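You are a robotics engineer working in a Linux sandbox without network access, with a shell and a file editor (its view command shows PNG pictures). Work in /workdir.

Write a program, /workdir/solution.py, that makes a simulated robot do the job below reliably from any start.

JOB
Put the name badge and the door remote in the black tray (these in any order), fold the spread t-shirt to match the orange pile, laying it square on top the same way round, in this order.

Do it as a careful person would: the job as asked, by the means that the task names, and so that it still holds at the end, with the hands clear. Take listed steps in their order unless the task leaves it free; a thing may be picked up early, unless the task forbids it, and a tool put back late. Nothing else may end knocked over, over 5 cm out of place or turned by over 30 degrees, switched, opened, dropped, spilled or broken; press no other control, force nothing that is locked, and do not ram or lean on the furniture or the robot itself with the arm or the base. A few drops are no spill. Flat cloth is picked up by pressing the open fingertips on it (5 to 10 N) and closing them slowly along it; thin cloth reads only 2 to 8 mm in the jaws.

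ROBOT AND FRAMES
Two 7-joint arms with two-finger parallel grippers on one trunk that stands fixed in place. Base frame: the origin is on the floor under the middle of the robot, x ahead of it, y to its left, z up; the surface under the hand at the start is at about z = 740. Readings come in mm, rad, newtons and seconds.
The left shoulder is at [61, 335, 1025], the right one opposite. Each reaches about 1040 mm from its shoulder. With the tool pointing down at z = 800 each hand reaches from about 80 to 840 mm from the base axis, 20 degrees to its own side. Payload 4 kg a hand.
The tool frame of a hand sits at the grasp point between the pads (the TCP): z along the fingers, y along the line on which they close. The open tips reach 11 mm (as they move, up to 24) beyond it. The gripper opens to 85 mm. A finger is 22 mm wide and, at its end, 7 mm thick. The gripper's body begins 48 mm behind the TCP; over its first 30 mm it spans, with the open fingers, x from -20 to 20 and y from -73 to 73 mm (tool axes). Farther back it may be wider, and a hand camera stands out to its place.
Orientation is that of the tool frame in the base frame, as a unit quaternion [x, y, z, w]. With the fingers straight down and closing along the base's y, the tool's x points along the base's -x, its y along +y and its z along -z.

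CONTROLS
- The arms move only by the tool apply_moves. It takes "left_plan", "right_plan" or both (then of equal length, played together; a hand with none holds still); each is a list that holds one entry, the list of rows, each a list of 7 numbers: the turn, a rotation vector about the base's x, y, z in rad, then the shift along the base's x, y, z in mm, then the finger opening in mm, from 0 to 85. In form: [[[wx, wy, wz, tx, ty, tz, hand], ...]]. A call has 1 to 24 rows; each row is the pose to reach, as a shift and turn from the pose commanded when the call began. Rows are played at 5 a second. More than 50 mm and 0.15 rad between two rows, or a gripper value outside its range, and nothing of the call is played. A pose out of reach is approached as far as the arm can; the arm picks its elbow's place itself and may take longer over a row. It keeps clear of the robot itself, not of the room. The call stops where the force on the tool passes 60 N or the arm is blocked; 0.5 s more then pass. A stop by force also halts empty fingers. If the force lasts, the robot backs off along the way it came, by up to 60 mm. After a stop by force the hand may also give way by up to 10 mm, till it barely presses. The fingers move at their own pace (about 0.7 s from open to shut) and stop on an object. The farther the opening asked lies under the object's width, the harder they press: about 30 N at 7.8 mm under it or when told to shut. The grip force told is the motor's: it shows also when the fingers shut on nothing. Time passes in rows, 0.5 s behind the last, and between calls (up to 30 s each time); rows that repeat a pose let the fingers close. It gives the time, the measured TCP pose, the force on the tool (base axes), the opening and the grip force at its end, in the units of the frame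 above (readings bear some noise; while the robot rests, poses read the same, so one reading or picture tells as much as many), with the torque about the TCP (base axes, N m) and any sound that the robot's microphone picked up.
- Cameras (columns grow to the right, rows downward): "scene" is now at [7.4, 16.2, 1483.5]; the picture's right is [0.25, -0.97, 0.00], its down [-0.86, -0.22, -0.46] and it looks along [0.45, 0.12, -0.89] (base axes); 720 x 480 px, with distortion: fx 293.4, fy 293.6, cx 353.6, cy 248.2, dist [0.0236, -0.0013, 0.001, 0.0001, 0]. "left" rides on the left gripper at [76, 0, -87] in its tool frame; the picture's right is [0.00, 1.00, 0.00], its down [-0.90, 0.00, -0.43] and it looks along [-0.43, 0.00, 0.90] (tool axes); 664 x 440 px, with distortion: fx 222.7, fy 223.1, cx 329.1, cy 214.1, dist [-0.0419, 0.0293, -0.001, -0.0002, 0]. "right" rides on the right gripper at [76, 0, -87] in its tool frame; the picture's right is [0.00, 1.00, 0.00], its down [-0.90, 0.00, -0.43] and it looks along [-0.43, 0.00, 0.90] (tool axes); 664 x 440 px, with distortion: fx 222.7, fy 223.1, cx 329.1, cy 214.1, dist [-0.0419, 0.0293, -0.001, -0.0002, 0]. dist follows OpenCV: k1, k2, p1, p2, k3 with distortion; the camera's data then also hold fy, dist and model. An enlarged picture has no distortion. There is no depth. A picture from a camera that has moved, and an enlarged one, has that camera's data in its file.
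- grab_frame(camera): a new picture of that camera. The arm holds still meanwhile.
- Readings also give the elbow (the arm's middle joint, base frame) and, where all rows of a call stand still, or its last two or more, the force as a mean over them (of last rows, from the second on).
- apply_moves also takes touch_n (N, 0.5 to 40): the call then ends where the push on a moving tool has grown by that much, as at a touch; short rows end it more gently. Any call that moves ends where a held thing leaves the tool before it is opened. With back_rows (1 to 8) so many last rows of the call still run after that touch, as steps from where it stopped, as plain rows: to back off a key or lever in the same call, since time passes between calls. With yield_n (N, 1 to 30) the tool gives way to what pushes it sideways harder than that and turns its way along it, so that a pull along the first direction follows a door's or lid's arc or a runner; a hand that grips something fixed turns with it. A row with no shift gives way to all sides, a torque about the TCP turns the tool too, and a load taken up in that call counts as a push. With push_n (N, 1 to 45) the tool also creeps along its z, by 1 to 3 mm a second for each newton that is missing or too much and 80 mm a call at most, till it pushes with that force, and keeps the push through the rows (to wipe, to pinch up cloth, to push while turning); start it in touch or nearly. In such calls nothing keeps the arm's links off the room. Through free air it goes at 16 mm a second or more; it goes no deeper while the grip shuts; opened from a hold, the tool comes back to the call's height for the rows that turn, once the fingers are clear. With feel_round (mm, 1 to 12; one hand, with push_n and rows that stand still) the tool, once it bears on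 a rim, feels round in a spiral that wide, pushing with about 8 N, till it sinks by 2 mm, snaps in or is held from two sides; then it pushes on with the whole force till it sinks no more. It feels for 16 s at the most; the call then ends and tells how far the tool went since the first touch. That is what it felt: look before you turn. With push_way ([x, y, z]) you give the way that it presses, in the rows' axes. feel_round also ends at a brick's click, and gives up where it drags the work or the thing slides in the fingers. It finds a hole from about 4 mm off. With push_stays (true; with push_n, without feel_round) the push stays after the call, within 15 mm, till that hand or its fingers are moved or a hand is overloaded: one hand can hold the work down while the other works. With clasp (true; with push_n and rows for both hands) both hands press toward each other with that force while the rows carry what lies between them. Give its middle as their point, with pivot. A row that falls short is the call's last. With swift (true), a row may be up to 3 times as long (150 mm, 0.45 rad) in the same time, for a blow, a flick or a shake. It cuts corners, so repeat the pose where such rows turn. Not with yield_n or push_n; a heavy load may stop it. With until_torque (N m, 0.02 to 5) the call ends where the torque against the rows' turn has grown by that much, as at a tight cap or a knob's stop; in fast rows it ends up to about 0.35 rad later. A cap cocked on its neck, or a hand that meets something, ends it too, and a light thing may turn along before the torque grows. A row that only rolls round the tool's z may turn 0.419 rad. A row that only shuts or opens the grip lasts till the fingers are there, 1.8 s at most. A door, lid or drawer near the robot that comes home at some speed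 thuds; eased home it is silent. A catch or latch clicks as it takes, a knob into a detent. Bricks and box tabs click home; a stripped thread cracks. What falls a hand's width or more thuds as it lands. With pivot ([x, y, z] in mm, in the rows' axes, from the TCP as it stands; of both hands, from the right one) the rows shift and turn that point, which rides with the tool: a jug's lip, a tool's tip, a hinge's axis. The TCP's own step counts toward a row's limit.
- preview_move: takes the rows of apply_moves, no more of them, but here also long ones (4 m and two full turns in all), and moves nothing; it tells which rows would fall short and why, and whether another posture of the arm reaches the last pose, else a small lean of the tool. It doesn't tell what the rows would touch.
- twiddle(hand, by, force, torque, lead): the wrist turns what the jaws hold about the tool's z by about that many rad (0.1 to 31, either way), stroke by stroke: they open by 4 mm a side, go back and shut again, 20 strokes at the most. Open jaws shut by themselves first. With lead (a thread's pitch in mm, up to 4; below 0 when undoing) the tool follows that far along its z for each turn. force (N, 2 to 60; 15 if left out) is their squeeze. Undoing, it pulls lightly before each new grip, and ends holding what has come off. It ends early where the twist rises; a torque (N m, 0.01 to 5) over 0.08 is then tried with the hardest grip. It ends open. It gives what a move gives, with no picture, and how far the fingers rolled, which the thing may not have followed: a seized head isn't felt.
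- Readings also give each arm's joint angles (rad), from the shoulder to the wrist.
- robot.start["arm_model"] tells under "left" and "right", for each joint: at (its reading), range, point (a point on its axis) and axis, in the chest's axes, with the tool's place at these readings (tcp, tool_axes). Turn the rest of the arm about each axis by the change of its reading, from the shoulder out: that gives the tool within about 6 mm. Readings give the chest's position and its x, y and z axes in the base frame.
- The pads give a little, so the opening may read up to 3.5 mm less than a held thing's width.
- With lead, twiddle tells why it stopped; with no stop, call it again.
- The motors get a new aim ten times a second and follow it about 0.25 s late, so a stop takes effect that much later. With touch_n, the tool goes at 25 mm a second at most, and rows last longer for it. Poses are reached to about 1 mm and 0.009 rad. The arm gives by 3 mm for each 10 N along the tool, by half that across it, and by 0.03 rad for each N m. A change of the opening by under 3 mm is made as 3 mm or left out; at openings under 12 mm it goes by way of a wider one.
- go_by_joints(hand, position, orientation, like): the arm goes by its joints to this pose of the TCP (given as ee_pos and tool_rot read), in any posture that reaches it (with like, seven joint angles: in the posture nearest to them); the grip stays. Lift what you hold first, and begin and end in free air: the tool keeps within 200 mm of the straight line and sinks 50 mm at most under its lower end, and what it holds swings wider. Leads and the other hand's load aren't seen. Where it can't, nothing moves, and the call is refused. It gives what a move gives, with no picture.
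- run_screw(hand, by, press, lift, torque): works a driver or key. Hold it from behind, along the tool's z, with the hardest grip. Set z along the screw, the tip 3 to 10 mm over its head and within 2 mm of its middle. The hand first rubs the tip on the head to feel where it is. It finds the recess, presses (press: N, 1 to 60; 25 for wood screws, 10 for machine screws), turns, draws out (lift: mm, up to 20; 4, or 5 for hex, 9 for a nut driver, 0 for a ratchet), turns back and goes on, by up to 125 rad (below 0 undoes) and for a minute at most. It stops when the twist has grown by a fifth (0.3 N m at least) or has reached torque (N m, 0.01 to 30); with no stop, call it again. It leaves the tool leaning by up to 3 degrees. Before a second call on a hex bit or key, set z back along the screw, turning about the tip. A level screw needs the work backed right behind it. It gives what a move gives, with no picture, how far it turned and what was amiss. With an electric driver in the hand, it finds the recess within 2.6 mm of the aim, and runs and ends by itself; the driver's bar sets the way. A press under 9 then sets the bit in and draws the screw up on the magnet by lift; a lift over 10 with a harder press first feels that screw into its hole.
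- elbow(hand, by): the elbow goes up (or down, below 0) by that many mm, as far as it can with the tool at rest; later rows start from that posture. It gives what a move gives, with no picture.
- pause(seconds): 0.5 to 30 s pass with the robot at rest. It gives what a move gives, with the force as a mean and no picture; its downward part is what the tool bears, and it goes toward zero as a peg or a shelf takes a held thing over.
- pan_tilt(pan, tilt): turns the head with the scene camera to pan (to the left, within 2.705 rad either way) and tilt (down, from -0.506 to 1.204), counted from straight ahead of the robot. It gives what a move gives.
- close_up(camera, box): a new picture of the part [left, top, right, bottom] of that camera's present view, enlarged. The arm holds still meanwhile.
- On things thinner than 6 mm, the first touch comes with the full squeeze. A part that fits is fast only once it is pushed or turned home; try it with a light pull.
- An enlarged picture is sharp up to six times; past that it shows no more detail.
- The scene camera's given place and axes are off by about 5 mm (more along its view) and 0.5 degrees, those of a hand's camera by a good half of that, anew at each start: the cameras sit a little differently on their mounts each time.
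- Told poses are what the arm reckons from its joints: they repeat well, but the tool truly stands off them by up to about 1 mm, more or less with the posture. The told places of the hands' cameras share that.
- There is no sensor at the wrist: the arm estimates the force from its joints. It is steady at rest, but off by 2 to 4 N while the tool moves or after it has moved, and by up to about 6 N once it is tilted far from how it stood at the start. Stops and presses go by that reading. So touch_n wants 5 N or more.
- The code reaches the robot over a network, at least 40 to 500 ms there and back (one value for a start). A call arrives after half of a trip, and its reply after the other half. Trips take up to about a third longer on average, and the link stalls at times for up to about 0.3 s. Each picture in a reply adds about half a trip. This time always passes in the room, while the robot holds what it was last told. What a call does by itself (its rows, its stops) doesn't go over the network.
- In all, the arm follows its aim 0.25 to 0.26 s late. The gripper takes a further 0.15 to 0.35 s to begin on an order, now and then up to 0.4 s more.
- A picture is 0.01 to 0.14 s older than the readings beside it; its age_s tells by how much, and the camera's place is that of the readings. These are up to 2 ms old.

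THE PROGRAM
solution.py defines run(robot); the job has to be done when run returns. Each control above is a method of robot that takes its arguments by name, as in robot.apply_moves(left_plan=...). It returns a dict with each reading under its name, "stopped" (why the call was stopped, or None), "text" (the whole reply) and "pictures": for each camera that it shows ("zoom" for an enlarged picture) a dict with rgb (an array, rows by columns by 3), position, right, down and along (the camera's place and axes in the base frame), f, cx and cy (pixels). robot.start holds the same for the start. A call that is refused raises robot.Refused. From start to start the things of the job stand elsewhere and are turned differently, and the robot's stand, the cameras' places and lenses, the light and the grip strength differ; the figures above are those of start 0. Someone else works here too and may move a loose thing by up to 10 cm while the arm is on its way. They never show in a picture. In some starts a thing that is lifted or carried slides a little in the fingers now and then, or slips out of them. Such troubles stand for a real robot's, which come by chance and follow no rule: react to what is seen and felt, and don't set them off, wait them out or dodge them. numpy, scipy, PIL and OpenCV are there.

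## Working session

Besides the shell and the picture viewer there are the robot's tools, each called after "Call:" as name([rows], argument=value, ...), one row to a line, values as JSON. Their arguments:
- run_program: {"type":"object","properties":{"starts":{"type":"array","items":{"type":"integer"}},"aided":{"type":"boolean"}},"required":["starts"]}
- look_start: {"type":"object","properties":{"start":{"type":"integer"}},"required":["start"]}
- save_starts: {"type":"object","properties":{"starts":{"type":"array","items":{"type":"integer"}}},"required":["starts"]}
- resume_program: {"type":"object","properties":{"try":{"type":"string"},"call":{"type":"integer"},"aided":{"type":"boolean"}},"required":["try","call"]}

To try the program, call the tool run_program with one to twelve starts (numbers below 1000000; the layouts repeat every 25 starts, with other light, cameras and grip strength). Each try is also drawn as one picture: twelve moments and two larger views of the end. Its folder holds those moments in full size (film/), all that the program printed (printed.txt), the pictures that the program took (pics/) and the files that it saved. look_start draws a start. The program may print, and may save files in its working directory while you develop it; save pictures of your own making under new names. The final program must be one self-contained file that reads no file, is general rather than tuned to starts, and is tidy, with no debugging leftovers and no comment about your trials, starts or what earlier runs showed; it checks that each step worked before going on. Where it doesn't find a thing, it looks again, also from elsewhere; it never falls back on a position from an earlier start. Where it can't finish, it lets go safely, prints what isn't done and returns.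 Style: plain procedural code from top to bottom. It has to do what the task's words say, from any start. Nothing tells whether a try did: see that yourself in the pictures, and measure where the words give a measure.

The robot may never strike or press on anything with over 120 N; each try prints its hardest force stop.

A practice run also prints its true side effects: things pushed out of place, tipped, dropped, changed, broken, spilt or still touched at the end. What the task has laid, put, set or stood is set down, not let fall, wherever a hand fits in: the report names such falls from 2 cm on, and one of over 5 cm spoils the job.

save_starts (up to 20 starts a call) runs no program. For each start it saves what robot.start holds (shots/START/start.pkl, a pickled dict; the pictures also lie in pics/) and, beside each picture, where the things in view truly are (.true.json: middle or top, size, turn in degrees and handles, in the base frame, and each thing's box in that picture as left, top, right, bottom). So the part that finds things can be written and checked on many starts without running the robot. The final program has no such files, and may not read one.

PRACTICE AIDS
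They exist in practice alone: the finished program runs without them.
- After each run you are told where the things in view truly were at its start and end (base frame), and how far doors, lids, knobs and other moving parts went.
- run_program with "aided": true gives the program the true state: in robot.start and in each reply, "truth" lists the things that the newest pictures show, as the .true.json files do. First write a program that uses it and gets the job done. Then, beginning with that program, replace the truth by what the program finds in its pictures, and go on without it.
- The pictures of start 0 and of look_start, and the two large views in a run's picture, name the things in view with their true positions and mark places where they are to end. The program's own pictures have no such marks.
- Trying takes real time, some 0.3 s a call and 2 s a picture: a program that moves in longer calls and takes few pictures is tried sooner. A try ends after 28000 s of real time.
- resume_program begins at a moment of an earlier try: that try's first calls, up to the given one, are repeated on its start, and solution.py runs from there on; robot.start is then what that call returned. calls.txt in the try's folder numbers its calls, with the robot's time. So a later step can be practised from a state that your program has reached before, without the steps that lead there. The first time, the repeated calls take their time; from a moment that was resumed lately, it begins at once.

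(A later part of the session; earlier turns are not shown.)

View /workdir/dev/m0.png

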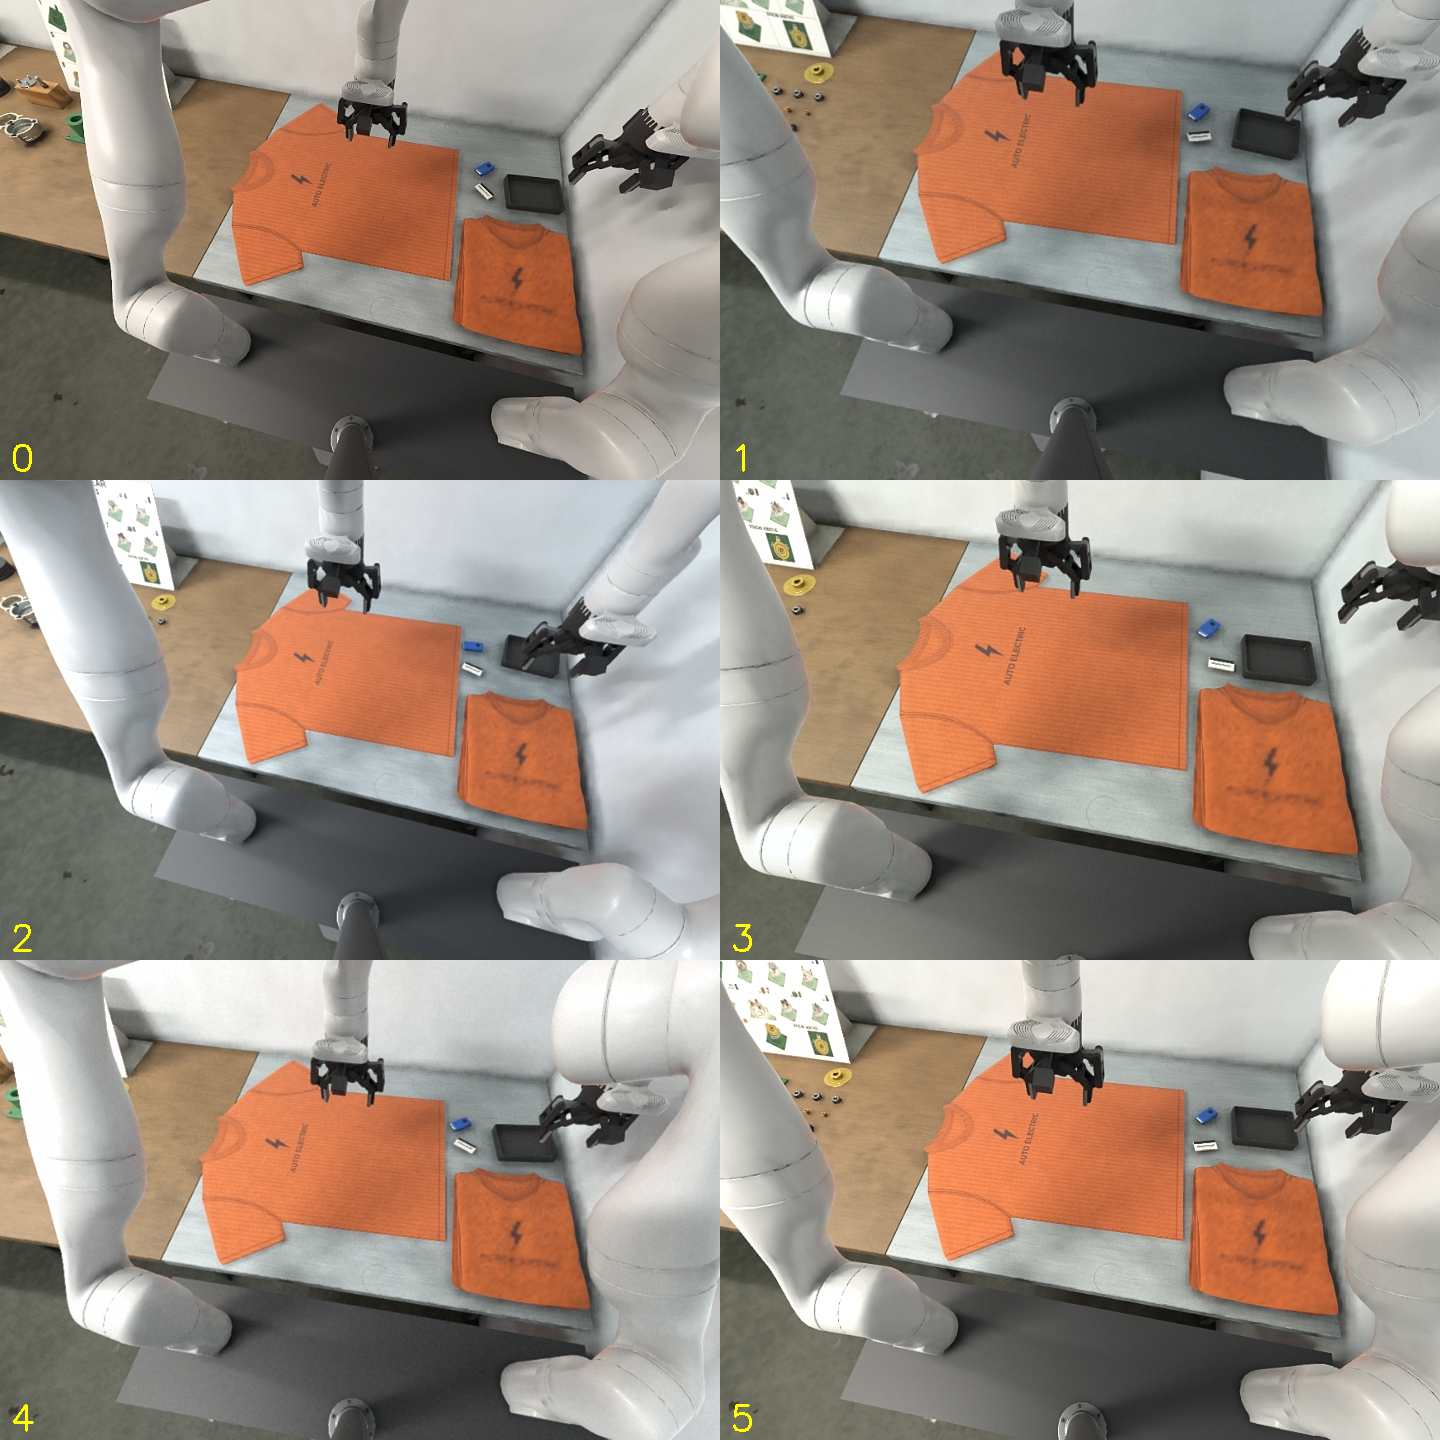

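```bash
cd /workdir; for n in "orange t-shirt'" "badge" "remote" "tray', 'centre"; do grep "$n" dev/truths.txt | cut -c1-250 | sort | uniq -c; done; grep -E '^[0-9]' dev/truths.txt
```

```text
     25      {'name': 'folded orange t-shirt', 'centre': [406.0, -329.0, 769.0], 'size': [286.0, 372.0, 20.0], 'yaw': -89.0, 'foot_top_z': [760.0, 779.0]}
     15      {'name': 'folded orange t-shirt', 'centre': [411.0, -322.0, 750.0], 'size': [286.0, 372.0, 20.0], 'yaw': -91.0, 'foot_top_z': [740.0, 760.0]}
     10      {'name': 'folded orange t-shirt', 'centre': [411.0, -323.0, 750.0], 'size': [286.0, 372.0, 20.0], 'yaw': -91.0, 'foot_top_z': [740.0, 760.0]}
     15      {'name': 'orange t-shirt', 'centre': [592.0, 205.0, 742.0], 'top_z': 747.0, 'own_corners': [[353.0, -168.0, 742.0], [850.0, -155.0, 742.0], [949.0, 397.0, 741.0], [225.0, 378.0, 741.0]], 'lies_open': 1.0, 'neck': [583.0, 519.0, 742.0]}
     10      {'name': 'orange t-shirt', 'centre': [592.0, 205.0, 742.0], 'top_z': 747.0, 'own_corners': [[353.0, -169.0, 742.0], [850.0, -156.0, 742.0], [949.0, 397.0, 741.0], [225.0, 378.0, 741.0]], 'lies_open': 1.0, 'neck': [583.0, 518.0, 742.0]}
      1      {'name': 'name badge', 'centre': [640.0, -216.0, 746.0], 'size': [60.0, 30.0, 13.0], 'yaw': -73.0, 'foot_top_z': [740.0, 753.0]}
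      1      {'name': 'name badge', 'centre': [642.0, -217.0, 746.0], 'size': [60.0, 30.0, 13.0], 'yaw': -110.0, 'foot_top_z': [740.0, 753.0]}
      1      {'name': 'name badge', 'centre': [642.0, -222.0, 746.0], 'size': [60.0, 30.0, 13.0], 'yaw': -115.0, 'foot_top_z': [740.0, 753.0]}
      1      {'name': 'name badge', 'centre': [645.0, -240.0, 746.0], 'size': [60.0, 30.0, 13.0], 'yaw': -94.0, 'foot_top_z': [740.0, 753.0]}
      1      {'name': 'name badge', 'centre': [646.0, -245.0, 746.0], 'size': [60.0, 30.0, 13.0], 'yaw': -113.0, 'foot_top_z': [740.0, 753.0]}
      1      {'name': 'name badge', 'centre': [647.0, -209.0, 746.0], 'size': [60.0, 30.0, 13.0], 'yaw': -119.0, 'foot_top_z': [740.0, 753.0]}
      1      {'name': 'name badge', 'centre': [650.0, -200.0, 746.0], 'size': [60.0, 30.0, 13.0], 'yaw': -84.0, 'foot_top_z': [740.0, 753.0]}
      1      {'name': 'name badge', 'centre': [652.0, -208.0, 746.0], 'size': [60.0, 30.0, 13.0], 'yaw': -99.0, 'foot_top_z': [740.0, 753.0]}
      1      {'name': 'name badge', 'centre': [654.0, -235.0, 746.0], 'size': [60.0, 30.0, 13.0], 'yaw': -111.0, 'foot_top_z': [740.0, 753.0]}
      1      {'name': 'name badge', 'centre': [655.0, -208.0, 746.0], 'size': [60.0, 30.0, 13.0], 'yaw': -128.0, 'foot_top_z': [740.0, 753.0]}
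      1      {'name': 'name badge', 'centre': [658.0, -201.0, 746.0], 'size': [60.0, 30.0, 13.0], 'yaw': -114.0, 'foot_top_z': [740.0, 753.0]}
      1      {'name': 'name badge', 'centre': [660.0, -218.0, 746.0], 'size': [60.0, 30.0, 13.0], 'yaw': -116.0, 'foot_top_z': [740.0, 753.0]}
      1      {'name': 'name badge', 'centre': [660.0, -239.0, 746.0], 'size': [60.0, 30.0, 13.0], 'yaw': -118.0, 'foot_top_z': [740.0, 753.0]}
      1      {'name': 'name badge', 'centre': [663.0, -201.0, 746.0], 'size': [60.0, 30.0, 13.0], 'yaw': -109.0, 'foot_top_z': [740.0, 753.0]}
      1      {'name': 'name badge', 'centre': [664.0, -222.0, 746.0], 'size': [60.0, 30.0, 13.0], 'yaw': -93.0, 'foot_top_z': [740.0, 753.0]}
      1      {'name': 'name badge', 'centre': [665.0, -218.0, 746.0], 'size': [60.0, 30.0, 13.0], 'yaw': -118.0, 'foot_top_z': [740.0, 753.0]}
      1      {'name': 'name badge', 'centre': [678.0, -204.0, 746.0], 'size': [60.0, 30.0, 13.0], 'yaw': -104.0, 'foot_top_z': [740.0, 753.0]}
      1      {'name': 'name badge', 'centre': [678.0, -234.0, 746.0], 'size': [60.0, 30.0, 13.0], 'yaw': -101.0, 'foot_top_z': [740.0, 753.0]}
      1      {'name': 'name badge', 'centre': [680.0, -245.0, 746.0], 'size': [60.0, 30.0, 13.0], 'yaw': -134.0, 'foot_top_z': [740.0, 753.0]}
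      1      {'name': 'name badge', 'centre': [681.0, -210.0, 746.0], 'size': [60.0, 30.0, 13.0], 'yaw': -73.0, 'foot_top_z': [740.0, 753.0]}
      1      {'name': 'name badge', 'centre': [686.0, -231.0, 746.0], 'size': [60.0, 30.0, 13.0], 'yaw': -118.0, 'foot_top_z': [740.0, 753.0]}
      1      {'name': 'name badge', 'centre': [691.0, -216.0, 746.0], 'size': [60.0, 30.0, 13.0], 'yaw': -93.0, 'foot_top_z': [740.0, 753.0]}
      1      {'name': 'name badge', 'centre': [691.0, -242.0, 746.0], 'size': [60.0, 30.0, 13.0], 'yaw': -105.0, 'foot_top_z': [740.0, 753.0]}
      1      {'name': 'name badge', 'centre': [697.0, -233.0, 746.0], 'size': [60.0, 30.0, 13.0], 'yaw': -124.0, 'foot_top_z': [740.0, 753.0]}
      1      {'name': 'name badge', 'centre': [705.0, -231.0, 746.0], 'size': [60.0, 30.0, 13.0], 'yaw': -125.0, 'foot_top_z': [740.0, 753.0]}
      1      {'name': 'door remote', 'centre': [713.0, -219.0, 748.0], 'size': [62.0, 34.0, 16.0], 'yaw': -96.0, 'foot_top_z': [740.0, 756.0]}
      1      {'name': 'door remote', 'centre': [724.0, -200.0, 748.0], 'size': [62.0, 34.0, 16.0], 'yaw': -56.0, 'foot_top_z': [740.0, 756.0]}
      1      {'name': 'door remote', 'centre': [732.0, -220.0, 748.0], 'size': [62.0, 34.0, 16.0], 'yaw': -68.0, 'foot_top_z': [740.0, 756.0]}
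      1      {'name': 'door remote', 'centre': [734.0, -229.0, 748.0], 'size': [62.0, 34.0, 16.0], 'yaw': -39.0, 'foot_top_z': [740.0, 756.0]}
      1      {'name': 'door remote', 'centre': [745.0, -209.0, 748.0], 'size': [62.0, 34.0, 16.0], 'yaw': -52.0, 'foot_top_z': [740.0, 756.0]}
      1      {'name': 'door remote', 'centre': [746.0, -220.0, 748.0], 'size': [62.0, 34.0, 16.0], 'yaw': -52.0, 'foot_top_z': [740.0, 756.0]}
      1      {'name': 'door remote', 'centre': [749.0, -205.0, 748.0], 'size': [62.0, 34.0, 16.0], 'yaw': -55.0, 'foot_top_z': [740.0, 756.0]}
      1      {'name': 'door remote', 'centre': [750.0, -220.0, 748.0], 'size': [62.0, 34.0, 16.0], 'yaw': -42.0, 'foot_top_z': [740.0, 756.0]}
      1      {'name': 'door remote', 'centre': [753.0, -218.0, 748.0], 'size': [62.0, 34.0, 16.0], 'yaw': -95.0, 'foot_top_z': [740.0, 756.0]}
      1      {'name': 'door remote', 'centre': [758.0, -198.0, 748.0], 'size': [62.0, 34.0, 16.0], 'yaw': -86.0, 'foot_top_z': [740.0, 756.0]}
      1      {'name': 'door remote', 'centre': [758.0, -209.0, 748.0], 'size': [62.0, 34.0, 16.0], 'yaw': -33.0, 'foot_top_z': [740.0, 756.0]}
      1      {'name': 'door remote', 'centre': [758.0, -235.0, 748.0], 'size': [62.0, 34.0, 16.0], 'yaw': -38.0, 'foot_top_z': [740.0, 756.0]}
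      1      {'name': 'door remote', 'centre': [759.0, -195.0, 748.0], 'size': [62.0, 34.0, 16.0], 'yaw': -91.0, 'foot_top_z': [740.0, 756.0]}
      1      {'name': 'door remote', 'centre': [763.0, -234.0, 748.0], 'size': [62.0, 34.0, 16.0], 'yaw': -61.0, 'foot_top_z': [740.0, 756.0]}
      1      {'name': 'door remote', 'centre': [766.0, -237.0, 748.0], 'size': [62.0, 34.0, 16.0], 'yaw': -46.0, 'foot_top_z': [740.0, 756.0]}
      1      {'name': 'door remote', 'centre': [769.0, -206.0, 748.0], 'size': [62.0, 34.0, 16.0], 'yaw': -38.0, 'foot_top_z': [740.0, 756.0]}
      1      {'name': 'door remote', 'centre': [769.0, -231.0, 748.0], 'size': [62.0, 34.0, 16.0], 'yaw': -57.0, 'foot_top_z': [740.0, 756.0]}
      1      {'name': 'door remote', 'centre': [772.0, -239.0, 748.0], 'size': [62.0, 34.0, 16.0], 'yaw': -84.0, 'foot_top_z': [740.0, 756.0]}
      1      {'name': 'door remote', 'centre': [773.0, -203.0, 748.0], 'size': [62.0, 34.0, 16.0], 'yaw': -84.0, 'foot_top_z': [740.0, 756.0]}
      1      {'name': 'door remote', 'centre': [776.0, -242.0, 748.0], 'size': [62.0, 34.0, 16.0], 'yaw': -44.0, 'foot_top_z': [740.0, 756.0]}
      1      {'name': 'door remote', 'centre': [777.0, -214.0, 748.0], 'size': [62.0, 34.0, 16.0], 'yaw': -52.0, 'foot_top_z': [740.0, 756.0]}
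      1      {'name': 'door remote', 'centre': [778.0, -201.0, 748.0], 'size': [62.0, 34.0, 16.0], 'yaw': -55.0, 'foot_top_z': [740.0, 756.0]}
      1      {'name': 'door remote', 'centre': [779.0, -222.0, 748.0], 'size': [62.0, 34.0, 16.0], 'yaw': -90.0, 'foot_top_z': [740.0, 756.0]}
      1      {'name': 'door remote', 'centre': [779.0, -229.0, 748.0], 'size': [62.0, 34.0, 16.0], 'yaw': -103.0, 'foot_top_z': [740.0, 756.0]}
      1      {'name': 'door remote', 'centre': [780.0, -230.0, 748.0], 'size': [62.0, 34.0, 16.0], 'yaw': -97.0, 'foot_top_z': [740.0, 756.0]}
      1      {'name': 'black tray', 'centre': [679.0, -370.0, 754.0], 'size': [160.0, 120.0, 28.0], 'yaw': -89.0, 'foot_top_z': [740.0, 768.0]}
      1      {'name': 'black tray', 'centre': [682.0, -380.0, 754.0], 'size': [160.0, 120.0, 28.0], 'yaw': -90.0, 'foot_top_z': [740.0, 768.0]}
      1      {'name': 'black tray', 'centre': [684.0, -375.0, 754.0], 'size': [160.0, 120.0, 28.0], 'yaw': -86.0, 'foot_top_z': [740.0, 768.0]}
      1      {'name': 'black tray', 'centre': [684.0, -379.0, 754.0], 'size': [160.0, 120.0, 28.0], 'yaw': -94.0, 'foot_top_z': [740.0, 768.0]}
      1      {'name': 'black tray', 'centre': [688.0, -388.0, 754.0], 'size': [160.0, 120.0, 28.0], 'yaw': -87.0, 'foot_top_z': [740.0, 768.0]}
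      1      {'name': 'black tray', 'centre': [689.0, -376.0, 754.0], 'size': [160.0, 120.0, 28.0], 'yaw': -85.0, 'foot_top_z': [740.0, 768.0]}
      1      {'name': 'black tray', 'centre': [697.0, -382.0, 754.0], 'size': [160.0, 120.0, 28.0], 'yaw': -94.0, 'foot_top_z': [740.0, 768.0]}
      1      {'name': 'black tray', 'centre': [697.0, -383.0, 754.0], 'size': [160.0, 120.0, 28.0], 'yaw': -83.0, 'foot_top_z': [740.0, 768.0]}
      1      {'name': 'black tray', 'centre': [700.0, -370.0, 754.0], 'size': [160.0, 120.0, 28.0], 'yaw': -94.0, 'foot_top_z': [740.0, 768.0]}
      1      {'name': 'black tray', 'centre': [700.0, -386.0, 754.0], 'size': [160.0, 120.0, 28.0], 'yaw': -96.0, 'foot_top_z': [740.0, 768.0]}
      1      {'name': 'black tray', 'centre': [700.0, -387.0, 754.0], 'size': [160.0, 120.0, 28.0], 'yaw': -85.0, 'foot_top_z': [740.0, 768.0]}
      1      {'name': 'black tray', 'centre': [703.0, -376.0, 754.0], 'size': [160.0, 120.0, 28.0], 'yaw': -90.0, 'foot_top_z': [740.0, 768.0]}
      1      {'name': 'black tray', 'centre': [705.0, -381.0, 754.0], 'size': [160.0, 120.0, 28.0], 'yaw': -96.0, 'foot_top_z': [740.0, 768.0]}
      1      {'name': 'black tray', 'centre': [708.0, -378.0, 754.0], 'size': [160.0, 120.0, 28.0], 'yaw': -87.0, 'foot_top_z': [740.0, 768.0]}
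      1      {'name': 'black tray', 'centre': [709.0, -382.0, 754.0], 'size': [160.0, 120.0, 28.0], 'yaw': -80.0, 'foot_top_z': [740.0, 768.0]}
      1      {'name': 'black tray', 'centre': [709.0, -385.0, 754.0], 'size': [160.0, 120.0, 28.0], 'yaw': -82.0, 'foot_top_z': [740.0, 768.0]}
      1      {'name': 'black tray', 'centre': [713.0, -371.0, 754.0], 'size': [160.0, 120.0, 28.0], 'yaw': -86.0, 'foot_top_z': [740.0, 768.0]}
      1      {'name': 'black tray', 'centre': [716.0, -382.0, 754.0], 'size': [160.0, 120.0, 28.0], 'yaw': -97.0, 'foot_top_z': [740.0, 768.0]}
      1      {'name': 'black tray', 'centre': [724.0, -368.0, 754.0], 'size': [160.0, 120.0, 28.0], 'yaw': -89.0, 'foot_top_z': [740.0, 768.0]}
      1      {'name': 'black tray', 'centre': [736.0, -375.0, 754.0], 'size': [160.0, 120.0, 28.0], 'yaw': -91.0, 'foot_top_z': [740.0, 768.0]}
      1      {'name': 'black tray', 'centre': [744.0, -391.0, 754.0], 'size': [160.0, 120.0, 28.0], 'yaw': -90.0, 'foot_top_z': [740.0, 768.0]}
      1      {'name': 'black tray', 'centre': [746.0, -374.0, 754.0], 'size': [160.0, 120.0, 28.0], 'yaw': -96.0, 'foot_top_z': [740.0, 768.0]}
      1      {'name': 'black tray', 'centre': [747.0, -378.0, 754.0], 'size': [160.0, 120.0, 28.0], 'yaw': -103.0, 'foot_top_z': [740.0, 768.0]}
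      1      {'name': 'black tray', 'centre': [752.0, -373.0, 754.0], 'size': [160.0, 120.0, 28.0], 'yaw': -96.0, 'foot_top_z': [740.0, 768.0]}
      1      {'name': 'black tray', 'centre': [764.0, -372.0, 754.0], 'size': [160.0, 120.0, 28.0], 'yaw': -84.0, 'foot_top_z': [740.0, 768.0]}
0 [533.3, 104.4, 1009.9] [496.0, -358.3, 1033.7] [0.251, 1.089] [0.1, 0.1, 1024.9] [1.0, 0.0004, 0.0] [   7.4   16.2 1483.5]
1 [441.4, 128.0, 1052.5] [526.9, -340.0, 1001.3] [0.178, 1.185] [0.0, -0.0, 1024.8] [1.0, 0.0, 0.0] [   1.5   10.4 1477.5]
2 [517.9, 164.8, 1041.3] [469.9, -273.3, 1009.3] [0.246, 1.098] [0.0, 0.1, 1024.8] [1.0, 0.0, 0.0] [   6.8   15.8 1482.8]
3 [523.1, 148.3, 1025.9] [559.0, -399.0, 1012.8] [0.187, 1.07] [-0.1, -0.1, 1024.8] [1.0, 0.0004, 0.0] [   9.6   12.5 1484.8]
4 [533.5, 103.7, 999.2] [513.3, -353.5, 974.8] [0.152, 1.061] [-0.1, -0.1, 1024.9] [1.0, 0.0004, 0.0] [  10.7   10.2 1485.3]
5 [440.9, 129.1, 1061.2] [522.1, -363.6, 978.1] [0.192, 1.087] [-0.3, 0.0, 1024.8] [1.0, 0.0004, 0.0] [   8.4   12.5 1483.7]
6 [445.3, 114.5, 1048.6] [488.5, -238.8, 995.3] [0.138, 1.054] [0.0, 0.2, 1024.9] [1.0, 0.0004, 0.0] [  11.3    9.4 1485.8]
7 [446.6, 113.0, 1059.8] [475.1, -264.3, 1058.9] [0.208, 1.127] [0.0, 0.1, 1024.9] [1.0, 0.0, 0.0] [   5.4   12.9 1481.1]
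8 [531.3, 111.6, 1004.1] [526.7, -340.4, 1014.5] [0.244, 1.091] [0.1, 0.2, 1024.8] [1.0, 0.0, 0.0] [   7.4   15.8 1483.4]
9 [447.0, 107.0, 1066.8] [486.5, -242.6, 1019.1] [0.096, 1.035] [0.1, 0.1, 1025.1] [1.0, 0.0004, 0.0] [  13.     6.6 1487.2]
10 [530.8, 116.1, 1013.2] [549.7, -302.1, 979.8] [0.15, 1.063] [-0.1, 0.0, 1024.9] [1.0, 0.0004, 0.0] [  10.6   10.1 1485.3]
11 [450.6, 91.7, 1074.0] [476.2, -260.3, 1050.0] [0.194, 1.087] [0.0, 0.0, 1025.0] [1.0, 0.0, 0.0] [   8.3   12.6 1483.5]
12 [526.9, 131.8, 975.6] [491.8, -230.9, 977.5] [0.155, 1.08] [-0.0, 0.2, 1024.7] [1.0, 0.0004, 0.0] [   9.3   10.2 1484.1]
13 [433.3, 153.8, 1060.2] [454.5, -298.2, 1060.2] [0.255, 1.101] [-0.1, -0.0, 1024.7] [1.0, 0.0004, 0.0] [   6.5   16.4 1482.7]
14 [450.2, 91.4, 1076.8] [478.3, -335.0, 1001.2] [0.229, 1.091] [0.1, 0.0, 1024.9] [1.0, 0.0004, 0.0] [   7.6   14.9 1483.3]
15 [441.4, 128.4, 1050.5] [517.8, -354.0, 1002.9] [0.244, 1.126] [-0.1, 0.0, 1024.7] [1.0, 0.0, 0.0] [   5.    15.2 1481.1]
16 [534.0, 100.5, 1006.3] [478.2, -257.9, 995.6] [0.166, 1.061] [0.0, -0.1, 1024.8] [1.0, 0.0, 0.0] [  10.6   11.2 1485.4]
17 [534.8, 96.2, 977.6] [511.5, -338.6, 1014.7] [0.152, 1.052] [-0.1, -0.1, 1024.9] [1.0, 0.0004, 0.0] [  11.3   10.3 1485.9]
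18 [536.1, 90.0, 1005.7] [467.0, -278.2, 1053.3] [0.136, 1.089] [0.0, -0.0, 1024.8] [1.0, 0.0, 0.0] [   8.9    8.9 1483.5]
19 [446.2, 110.5, 1033.0] [513.2, -354.2, 991.8] [0.169, 1.073] [-0.1, 0.2, 1024.8] [1.0, 0.0004, 0.0] [   9.6   11.2 1484.5]
20 [436.5, 146.9, 1078.1] [540.8, -317.0, 993.6] [0.075, 1.166] [-0.0, 0.1, 1024.8] [1.0, 0.0004, 0.0] [   3.7    4.5 1478.7]
21 [453.3, 76.1, 1066.7] [552.6, -296.8, 989.1] [0.141, 1.051] [-0.0, 0.0, 1024.7] [1.0, 0.0004, 0.0] [  11.5    9.7 1486.1]
22 [509.5, 189.1, 977.6] [474.3, -266.7, 1049.9] [0.216, 1.058] [0.1, -0.2, 1024.7] [1.0, 0.0, 0.0] [  10.1   14.6 1485.6]
23 [529.8, 123.6, 1008.9] [469.6, -273.6, 1043.1] [0.096, 1.042] [-0.1, 0.0, 1024.8] [1.0, 0.0, 0.0] [  12.4    6.6 1486.6]
24 [526.5, 134.0, 1025.9] [510.8, -363.0, 1077.5] [0.197, 1.075] [-0.0, 0.1, 1024.8] [1.0, 0.0004, 0.0] [   9.3   13.  1484.5]
```

View /workdir/dev/m2.png

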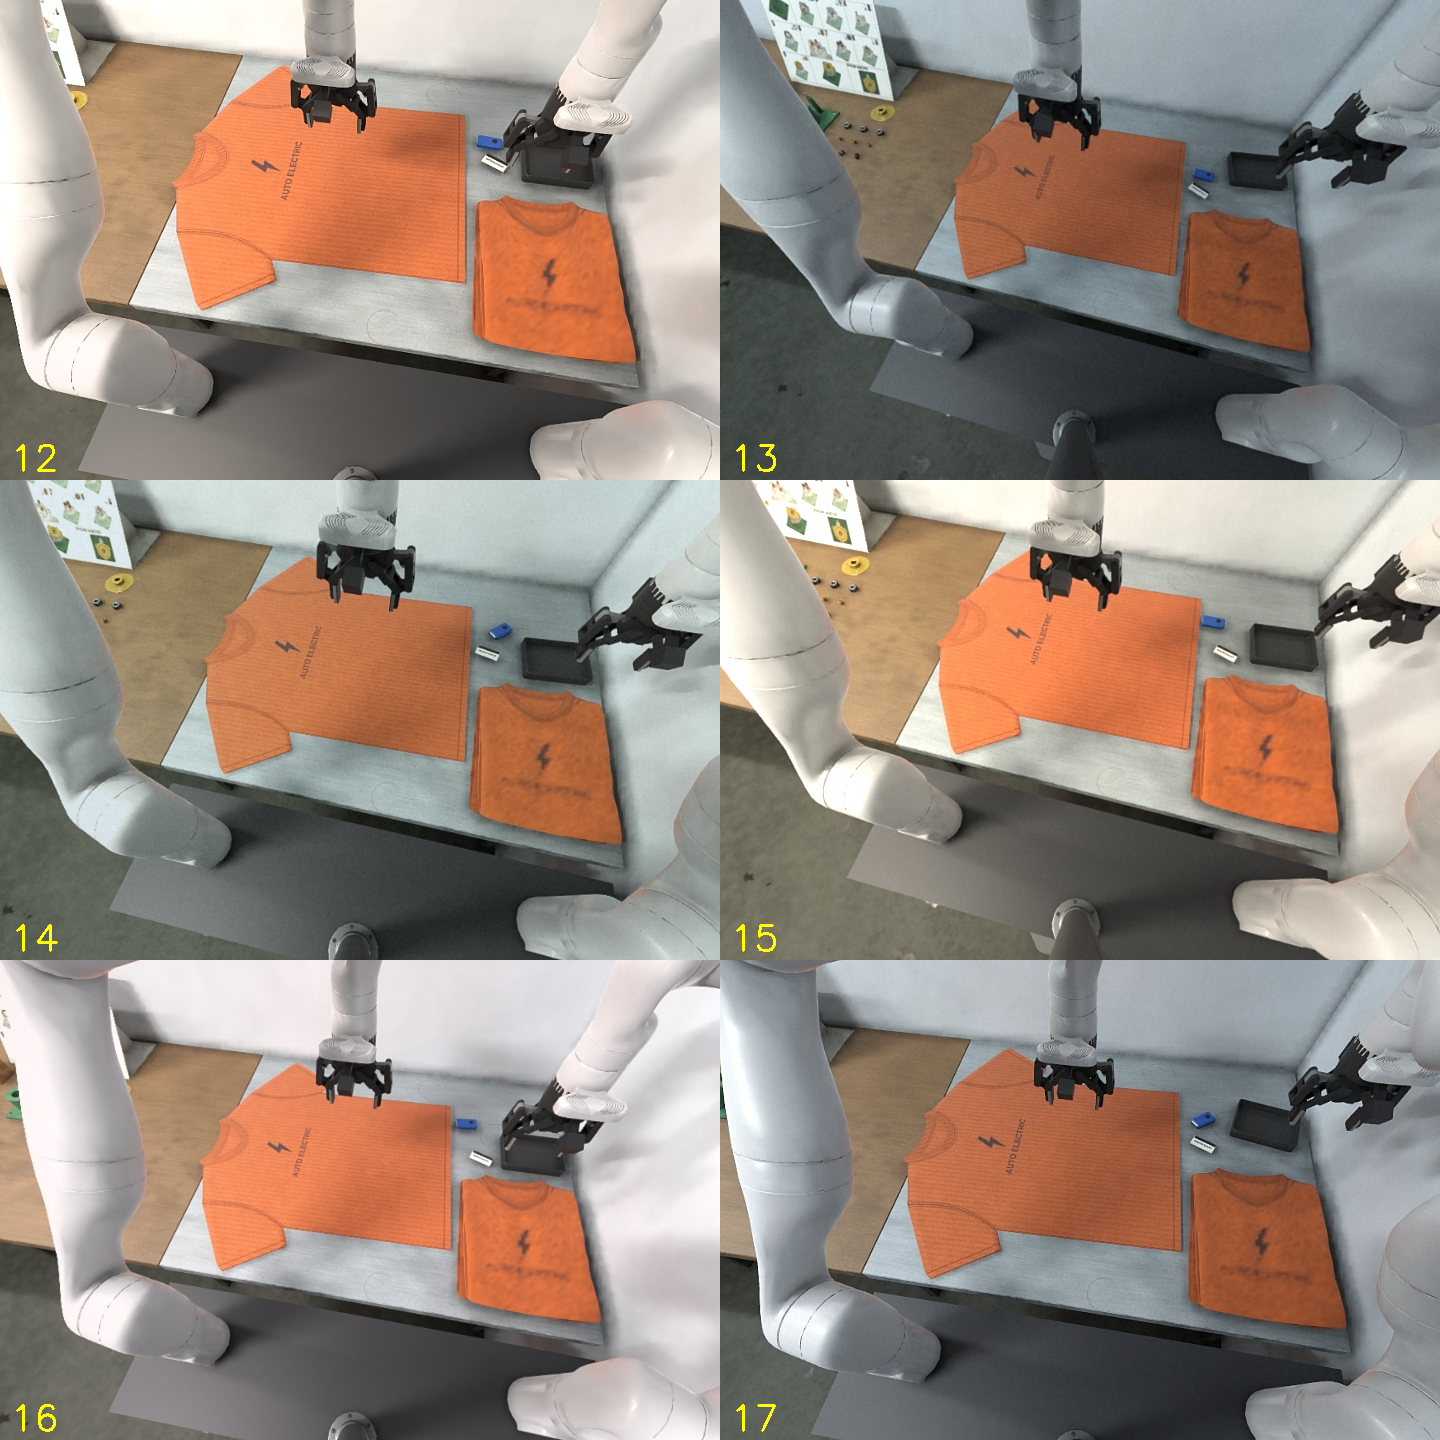

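```bash
cd /workdir; cat > dev/geo.py <<'E'
import pickle, numpy as np, cv2, json
def project(p, P):
    P=np.asarray(P,float); d=P-np.asarray(p['position'])
    z=d@np.asarray(p['along']); x=d@np.asarray(p['right'])/z; y=d@np.asarray(p['down'])/z
    k=p.get('dist')
    if k is not None:
        k1,k2,p1,p2,k3=k; r2=x*x+y*y; s=1+k1*r2+k2*r2*r2+k3*r2**3
        x,y=x*s+2*p1*x*y+p2*(r2+2*x*x), y*s+p1*(r2+2*y*y)+2*p2*x*y
    u=p['cx']+p['f']*x; v=p['cy']+p.get('fy',p['f'])*y
    return np.where(z>1,u,-1e4),np.where(z>1,v,-1e4)
def top(p,z=742,x0=100,x1=1100,y0=-600,y1=700,s=1.0,grid=True):
    X,Y=np.meshgrid(np.arange(x1,x0,-s),np.arange(y1,y0,-s),indexing='ij')
    u,v=project(p,np.stack([X,Y,np.full_like(X,z)],-1))
    im=cv2.remap(np.ascontiguousarray(p['rgb'][:,:,::-1]),u.astype('f4'),v.astype('f4'),cv2.INTER_CUBIC)
    if grid:
        for x in range(int(np.ceil(x0/100)*100),x1,100):
            r=int((x1-x)/s); im[r,::3]=(255,255,0); cv2.putText(im,str(x),(2,r-2),0,.45,(0,255,255),1)
        for y in range(int(np.ceil(y0/100)*100),y1,100):
            c=int((y1-y)/s); im[::3,c]=(255,255,0); cv2.putText(im,str(y),(c+2,12),0,.45,(0,255,255),1)
    return im
def load(f):
    p=json.load(open(f[:-4]+'.json')); p['rgb']=cv2.imread(f)[:,:,::-1]; return p
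E
python3 -c "
import sys; sys.path.insert(0,'dev')
from geo import *
s=pickle.load(open('shots/17/start.pkl','rb'))
cv2.imwrite('dev/t.png',top(s['pictures']['scene']))
"
```

```text
Traceback (most recent call last):
  File "<string>", line 5, in <module>
    cv2.imwrite('dev/t.png',top(s['pictures']['scene']))
                            ~~~^^^^^^^^^^^^^^^^^^^^^^^^
  File "/workdir/dev/geo.py", line 17, in top
    r=int((x1-x)/s); im[r,::3]=(255,255,0); cv2.putText(im,str(x),(2,r-2),0,.45,(0,255,255),1)
                     ~~^^^^^^^
IndexError: index 1000 is out of bounds for axis 0 with size 1000
```

View /workdir/dev/t.png

```text
The path /workdir/dev/t.png does not exist. Please provide a valid path.
```

```bash
cd /workdir; sed -i 's/int(np.ceil(x0\/100)\*100)/int(x0\/\/100*100+100)/; s/int(np.ceil(y0\/100)\*100)/int(y0\/\/100*100+100)/' dev/geo.py; python3 -c "
import sys; sys.path.insert(0,'dev')
from geo import *
s=pickle.load(open('shots/17/start.pkl','rb'))
cv2.imwrite('dev/t.png',top(s['pictures']['scene']))
"
```

```text
(no output)
```

View /workdir/dev/t.png

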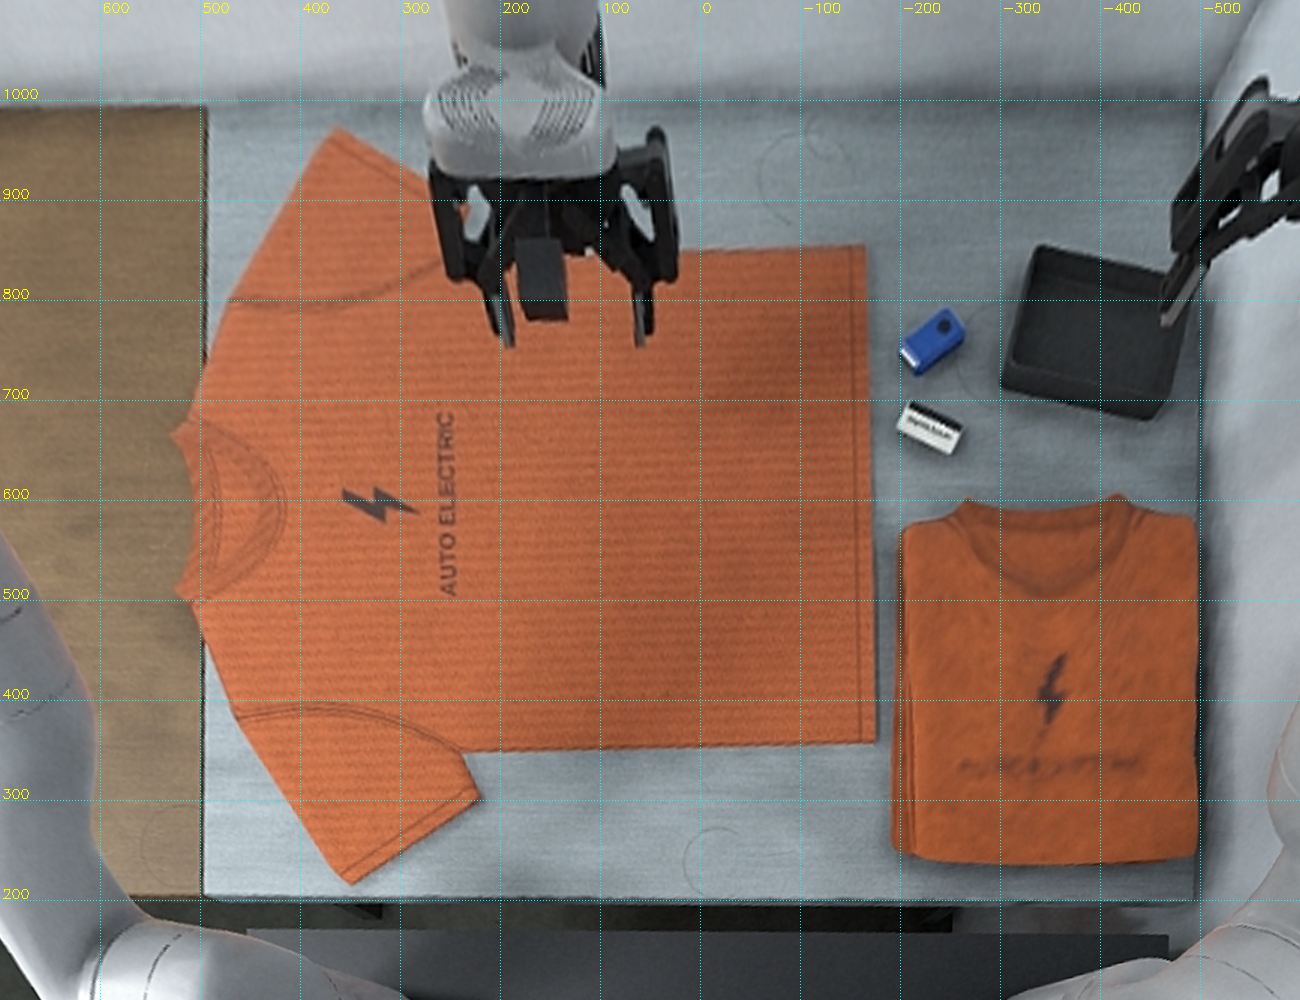

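```bash
cd /workdir; cat > dev/lib.py <<'E'
import time
import numpy as np
import cv2
from scipy.spatial.transform import Rotation as Rot, Slerp

HANDS = ("left", "right")
DOWN = Rot.from_quat([0, 1, 0, 0])
S = {}

def tool(yaw=0.0, lean=(0, 0, 0)):
    return Rot.from_rotvec(np.radians(lean)) * Rot.from_euler("z", yaw, degrees=True) * DOWN

def note(r):
    for h in HANDS:
        if h + "_ee_pos" in r:
            S[h] = [np.array(r[h + "_ee_pos"], float), Rot.from_quat(r[h + "_tool_rot"]), S.get(h, [0, 0, min(85., r[h + "_width"])])[2]]
    S["r"] = r
    return r

def show(tag):
    r = S["r"]
    print(tag, "t=%.1f" % r["clock"], "real %.0f" % (time.time() - S["t0"]), "stop", r["stopped"])
    for h in HANDS:
        if h + "_ee_pos" in r:
            print("   ", h, r[h + "_ee_pos"], "F", r[h + "_ft_force"], "w", r[h + "_width"], "g", r[h + "_grip_force"], "el", r[h + "_elbow"], "q", np.round(r[h + "_joint angles"], 2).tolist())

def play(robot, paths, **kw):
    n = len(next(iter(paths.values())))
    for i in range(0, n, 24):
        plans = {}
        for h, path in paths.items():
            p0, R0, _ = S[h]
            plans[h + "_plan"] = [[[*map(float, (R * R0.inv()).as_rotvec()), *map(float, p - p0), float(w)] for p, R, w in path[i:i + 24]]]
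        r = note(robot.apply_moves(**plans, **kw))
        for h, path in paths.items():
            S[h][2] = path[i:i + 24][-1][2]
        if r["stopped"]:
            break
    return r

def go(robot, step=40.0, turn=0.12, rows=1, **kw):
    """kw: left=[(p,R,w),...] waypoints"""
    ways = {h: kw.pop(h) for h in HANDS if h in kw}
    ways = {h: (w if isinstance(w, list) else [w]) for h, w in ways.items()}
    cur = {h: tuple(S[h]) for h in ways}
    paths = {h: [] for h in ways}
    for k in range(len(next(iter(ways.values())))):
        goal = {h: tuple(c if g is None else g for c, g in zip(cur[h], ways[h][k])) for h in ways}
        n = rows
        for h in ways:
            n = max(n, int(np.ceil(np.linalg.norm(np.array(goal[h][0]) - cur[h][0]) / step)), int(np.ceil((goal[h][1] * cur[h][1].inv()).magnitude() / turn)))
        for h in ways:
            (p0, R0, w0), (p1, R1, w1) = cur[h], goal[h]
            p1 = np.array(p1, float)
            rv = (R1 * R0.inv()).as_rotvec()
            paths[h] += [(p0 + (p1 - p0) * i / n, Rot.from_rotvec(rv * i / n) * R0, w0 + (w1 - w0) * i / n) for i in range(1, n + 1)]
            cur[h] = (p1, R1, w1)
    return play(robot, paths, **kw)

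def begin(robot):
    S["t0"] = time.time()
    note(robot.start)

def snap(robot, *cams):
    out = []
    for c in cams or ("scene",):
        r = robot.grab_frame(camera=c)
        out.append(r["pictures"][c])
    return out
E
cat > dev/e1.py <<'E'
O = np.array([601.5, -161.5]); U = np.array([-0.027, 0.9996]); V = np.array([0.9996, 0.027])
def P(u, v, z): return np.array([*(O + u * U + v * V), z])
def run(robot):
    begin(robot)
    R = tool(90 + 1.5)
    v = 140
    r = go(robot, left=[(P(630, v, 900), R, 45), (P(630, v, 775), R, 45)], right=[(P(20, v, 900), R, 45), (P(20, v, 775), R, 45)])
    show("above"); print(r["text"]); print(r["pictures"].keys())
    r = go(robot, rows=8, left=(P(630, v, 765), R, 45), right=(P(20, v, 765), R, 45), push_n=7)
    show("press"); print(r["text"])
    r = go(robot, rows=16, left=(None, None, 0), right=(None, None, 0), push_n=7)
    show("pinch"); print(r["text"])
    snap(robot, "left", "right")
    r = go(robot, step=15, left=(P(630, v - 20, 850), R, 0), right=(P(20, v - 20, 850), R, 0))
    show("lift")
    snap(robot, "scene", "left", "right")
    r = go(robot, step=20, left=(P(630, v - 200, 990), R, 0), right=(P(20, v - 200, 990), R, 0))
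    show("top")
    snap(robot, "scene", "left", "right")
    r = go(robot, step=15, left=(P(630, v - 10, 775), R, 0), right=(P(20, v - 10, 775), R, 0))
    show("down")
    snap(robot, "scene", "left", "right")
    r = go(robot, rows=5, left=(None, None, 40), right=(None, None, 40))
    r = go(robot, step=30, left=(P(630, v - 10, 1000), R, 40), right=(P(20, v - 10, 1000), R, 40))
    show("up")
    snap(robot, "scene", "left", "right")
E
cat dev/lib.py dev/e1.py > solution.py
```

```text
(no output)
```

Call:
run_program(starts=[0], aided=true)

```text
start 0: the program ran to its end; ended at 40 s after 22 calls; force stops 0; side effects: none; picture: runs/003_start0/film.png
truly, at the start (base frame, mm): name badge middle [680.0, -245.0, 746.0], turned -134.0 degrees; black tray top [700.0, -387.0, 744.0], turned -85.0 degrees; door remote middle [776.0, -242.0, 748.0], turned -44.0 degrees; orange t-shirt middle [592.0, 205.0, 742.0], its own corners (two of the hem, then the upper outer ends) [[353.0, -168.0, 742.0], [850.0, -155.0, 742.0], [949.0, 397.0, 741.0], [225.0, 378.0, 741.0]], the middle of its top edge [583.0, 519.0, 742.0], 100% lying open; folded orange t-shirt middle [406.0, -329.0, 769.0], turned -89.0 degrees; folded orange t-shirt middle [411.0, -322.0, 750.0], turned -91.0 degrees; black tray middle [700.0, -387.0, 754.0], turned -85.0 degrees
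truly, at the end (base frame, mm): name badge middle [680.0, -245.0, 746.0], turned -134.0 degrees; black tray top [700.0, -387.0, 744.0], turned -85.0 degrees; door remote middle [776.0, -242.0, 748.0], turned -44.0 degrees; orange t-shirt middle [564.0, 205.0, 745.0], its own corners (two of the hem, then the upper outer ends) [[372.0, -169.0, 742.0], [678.0, -157.0, 742.0], [555.0, 390.0, 741.0], [242.0, 378.0, 741.0]], the middle of its top edge [602.0, 516.0, 742.0], 79% lying open; black tray middle [700.0, -387.0, 754.0], turned -85.0 degrees; folded orange t-shirt middle [406.0, -329.0, 769.0], turned -89.0 degrees; folded orange t-shirt middle [411.0, -322.0, 750.0], turned -91.0 degrees
251, 1.089]
pinch t=12.4 real 66 stop None
    left [726.0, 471.2, 766.2] F [1.3, -0.9, 7.4] w 3.2 g 29.3 el [433.9, 432.9, 1188.0] q [-0.26, 1.18, -0.13, 0.77, 0.13, 1.2, 1.7]
    right [742.1, -135.9, 766.2] F [-1.8, 0.4, 6.7] w 4.0 g 30.0 el [433.9, -171.1, 1135.1] q [0.42, 1.3, 0.64, 0.56, -0.62, 1.39, -1.63]
clock: 12.4
left_ee_pos: [726.0, 471.2, 766.2]
left_tool_rot: [0.716, -0.698, 0.002, -0.002]
left_ft_force: [1.3, -0.9, 7.4]
left_mean force: [-0.07, -0.75, 7.22]
left_wrist_torque: [0.02, -0.05, 0.03]
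left_width: 3.2
left_grip_force: 29.3
left_joint angles: [-0.255, 1.175, -0.134, 0.773, 0.133, 1.197, 1.7]
left_elbow: [433.9, 432.9, 1188.0]
right_ee_pos: [742.1, -135.9, 766.2]
right_tool_rot: [0.718, -0.696, 0.001, -0.004]
right_ft_force: [-1.8, 0.4, 6.7]
right_mean force: [-1.74, 0.86, 7.07]
right_wrist_torque: [0.04, -0.08, 0.01]
right_width: 4.0
right_grip_force: 30.0
right_joint angles: [0.419, 1.297, 0.639, 0.557, -0.625, 1.386, -1.634]
right_elbow: [433.9, -171.1, 1135.1]
left joints allow a turn about the tool's z of: [1.571, -5.061]
right joints allow a turn about the tool's z of: [1.396, -4.887]
chest position: [-0.3, -0.0, 1024.9]
chest axes: [[1.0, 0.0, 0.0004], [0.0, 1.0, 0.0001], [-0.0004, -0.0001, 1.0]]
head pan, tilt: [0.251, 1.089]
lift t=15.5 real 99 stop None
    left [702.5, 471.7, 844.8] F [1.4, -1.0, -1.5] w 3.2 g 30.1 el [404.9, 431.2, 1244.2] q [-0.27, 1.03, -0.15, 0.84, 0.13, 1.28, 1.7]
    right [719.3, -138.7, 843.7] F [0.0, 1.3, 0.2] w 4.0 g 30.0 el [408.9, -166.0, 1194.1] q [0.46, 1.15, 0.65, 0.65, -0.58, 1.45, -1.63]
top t=20.3 real 133 stop None
    left [524.1, 466.8, 989.5] F [1.2, -1.3, -0.2] w 3.2 g 29.3 el [231.9, 412.1, 1399.8] q [-0.42, 0.47, -0.2, 1.44, 0.1, 1.24, 1.75]
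    right [540.3, -143.8, 989.2] F [-0.1, 1.5, -1.5] w 4.0 g 29.8 el [236.1, -162.0, 1367.9] q [0.79, 0.61, 0.76, 1.34, -0.41, 1.36, -1.58]
down t=26.4 real 175 stop None
    left [715.2, 471.6, 775.4] F [-0.3, -2.2, 1.8] w 3.2 g 29.7 el [426.0, 436.2, 1203.1] q [-0.27, 1.13, -0.15, 0.83, 0.15, 1.18, 1.69]
    right [731.9, -138.4, 775.5] F [-1.4, 0.8, 0.4] w 4.0 g 29.4 el [425.0, -166.9, 1155.1] q [0.44, 1.25, 0.61, 0.65, -0.59, 1.35, -1.62]
up t=38.4 real 245 stop None
    left [714.6, 471.7, 971.7] F [1.3, -0.5, -1.5] w 40.5 g 0.0 el [406.1, 423.0, 1246.0] q [-0.25, 1.02, -0.16, 0.45, 0.14, 1.68, 1.72]
    right [729.8, -138.0, 952.5] F [-1.4, 0.2, -0.9] w 40.5 g 0.1 el [440.9, -223.2, 1166.9] q [0.29, 1.22, 0.66, 0.04, -0.65, 1.89, -1.81]
```

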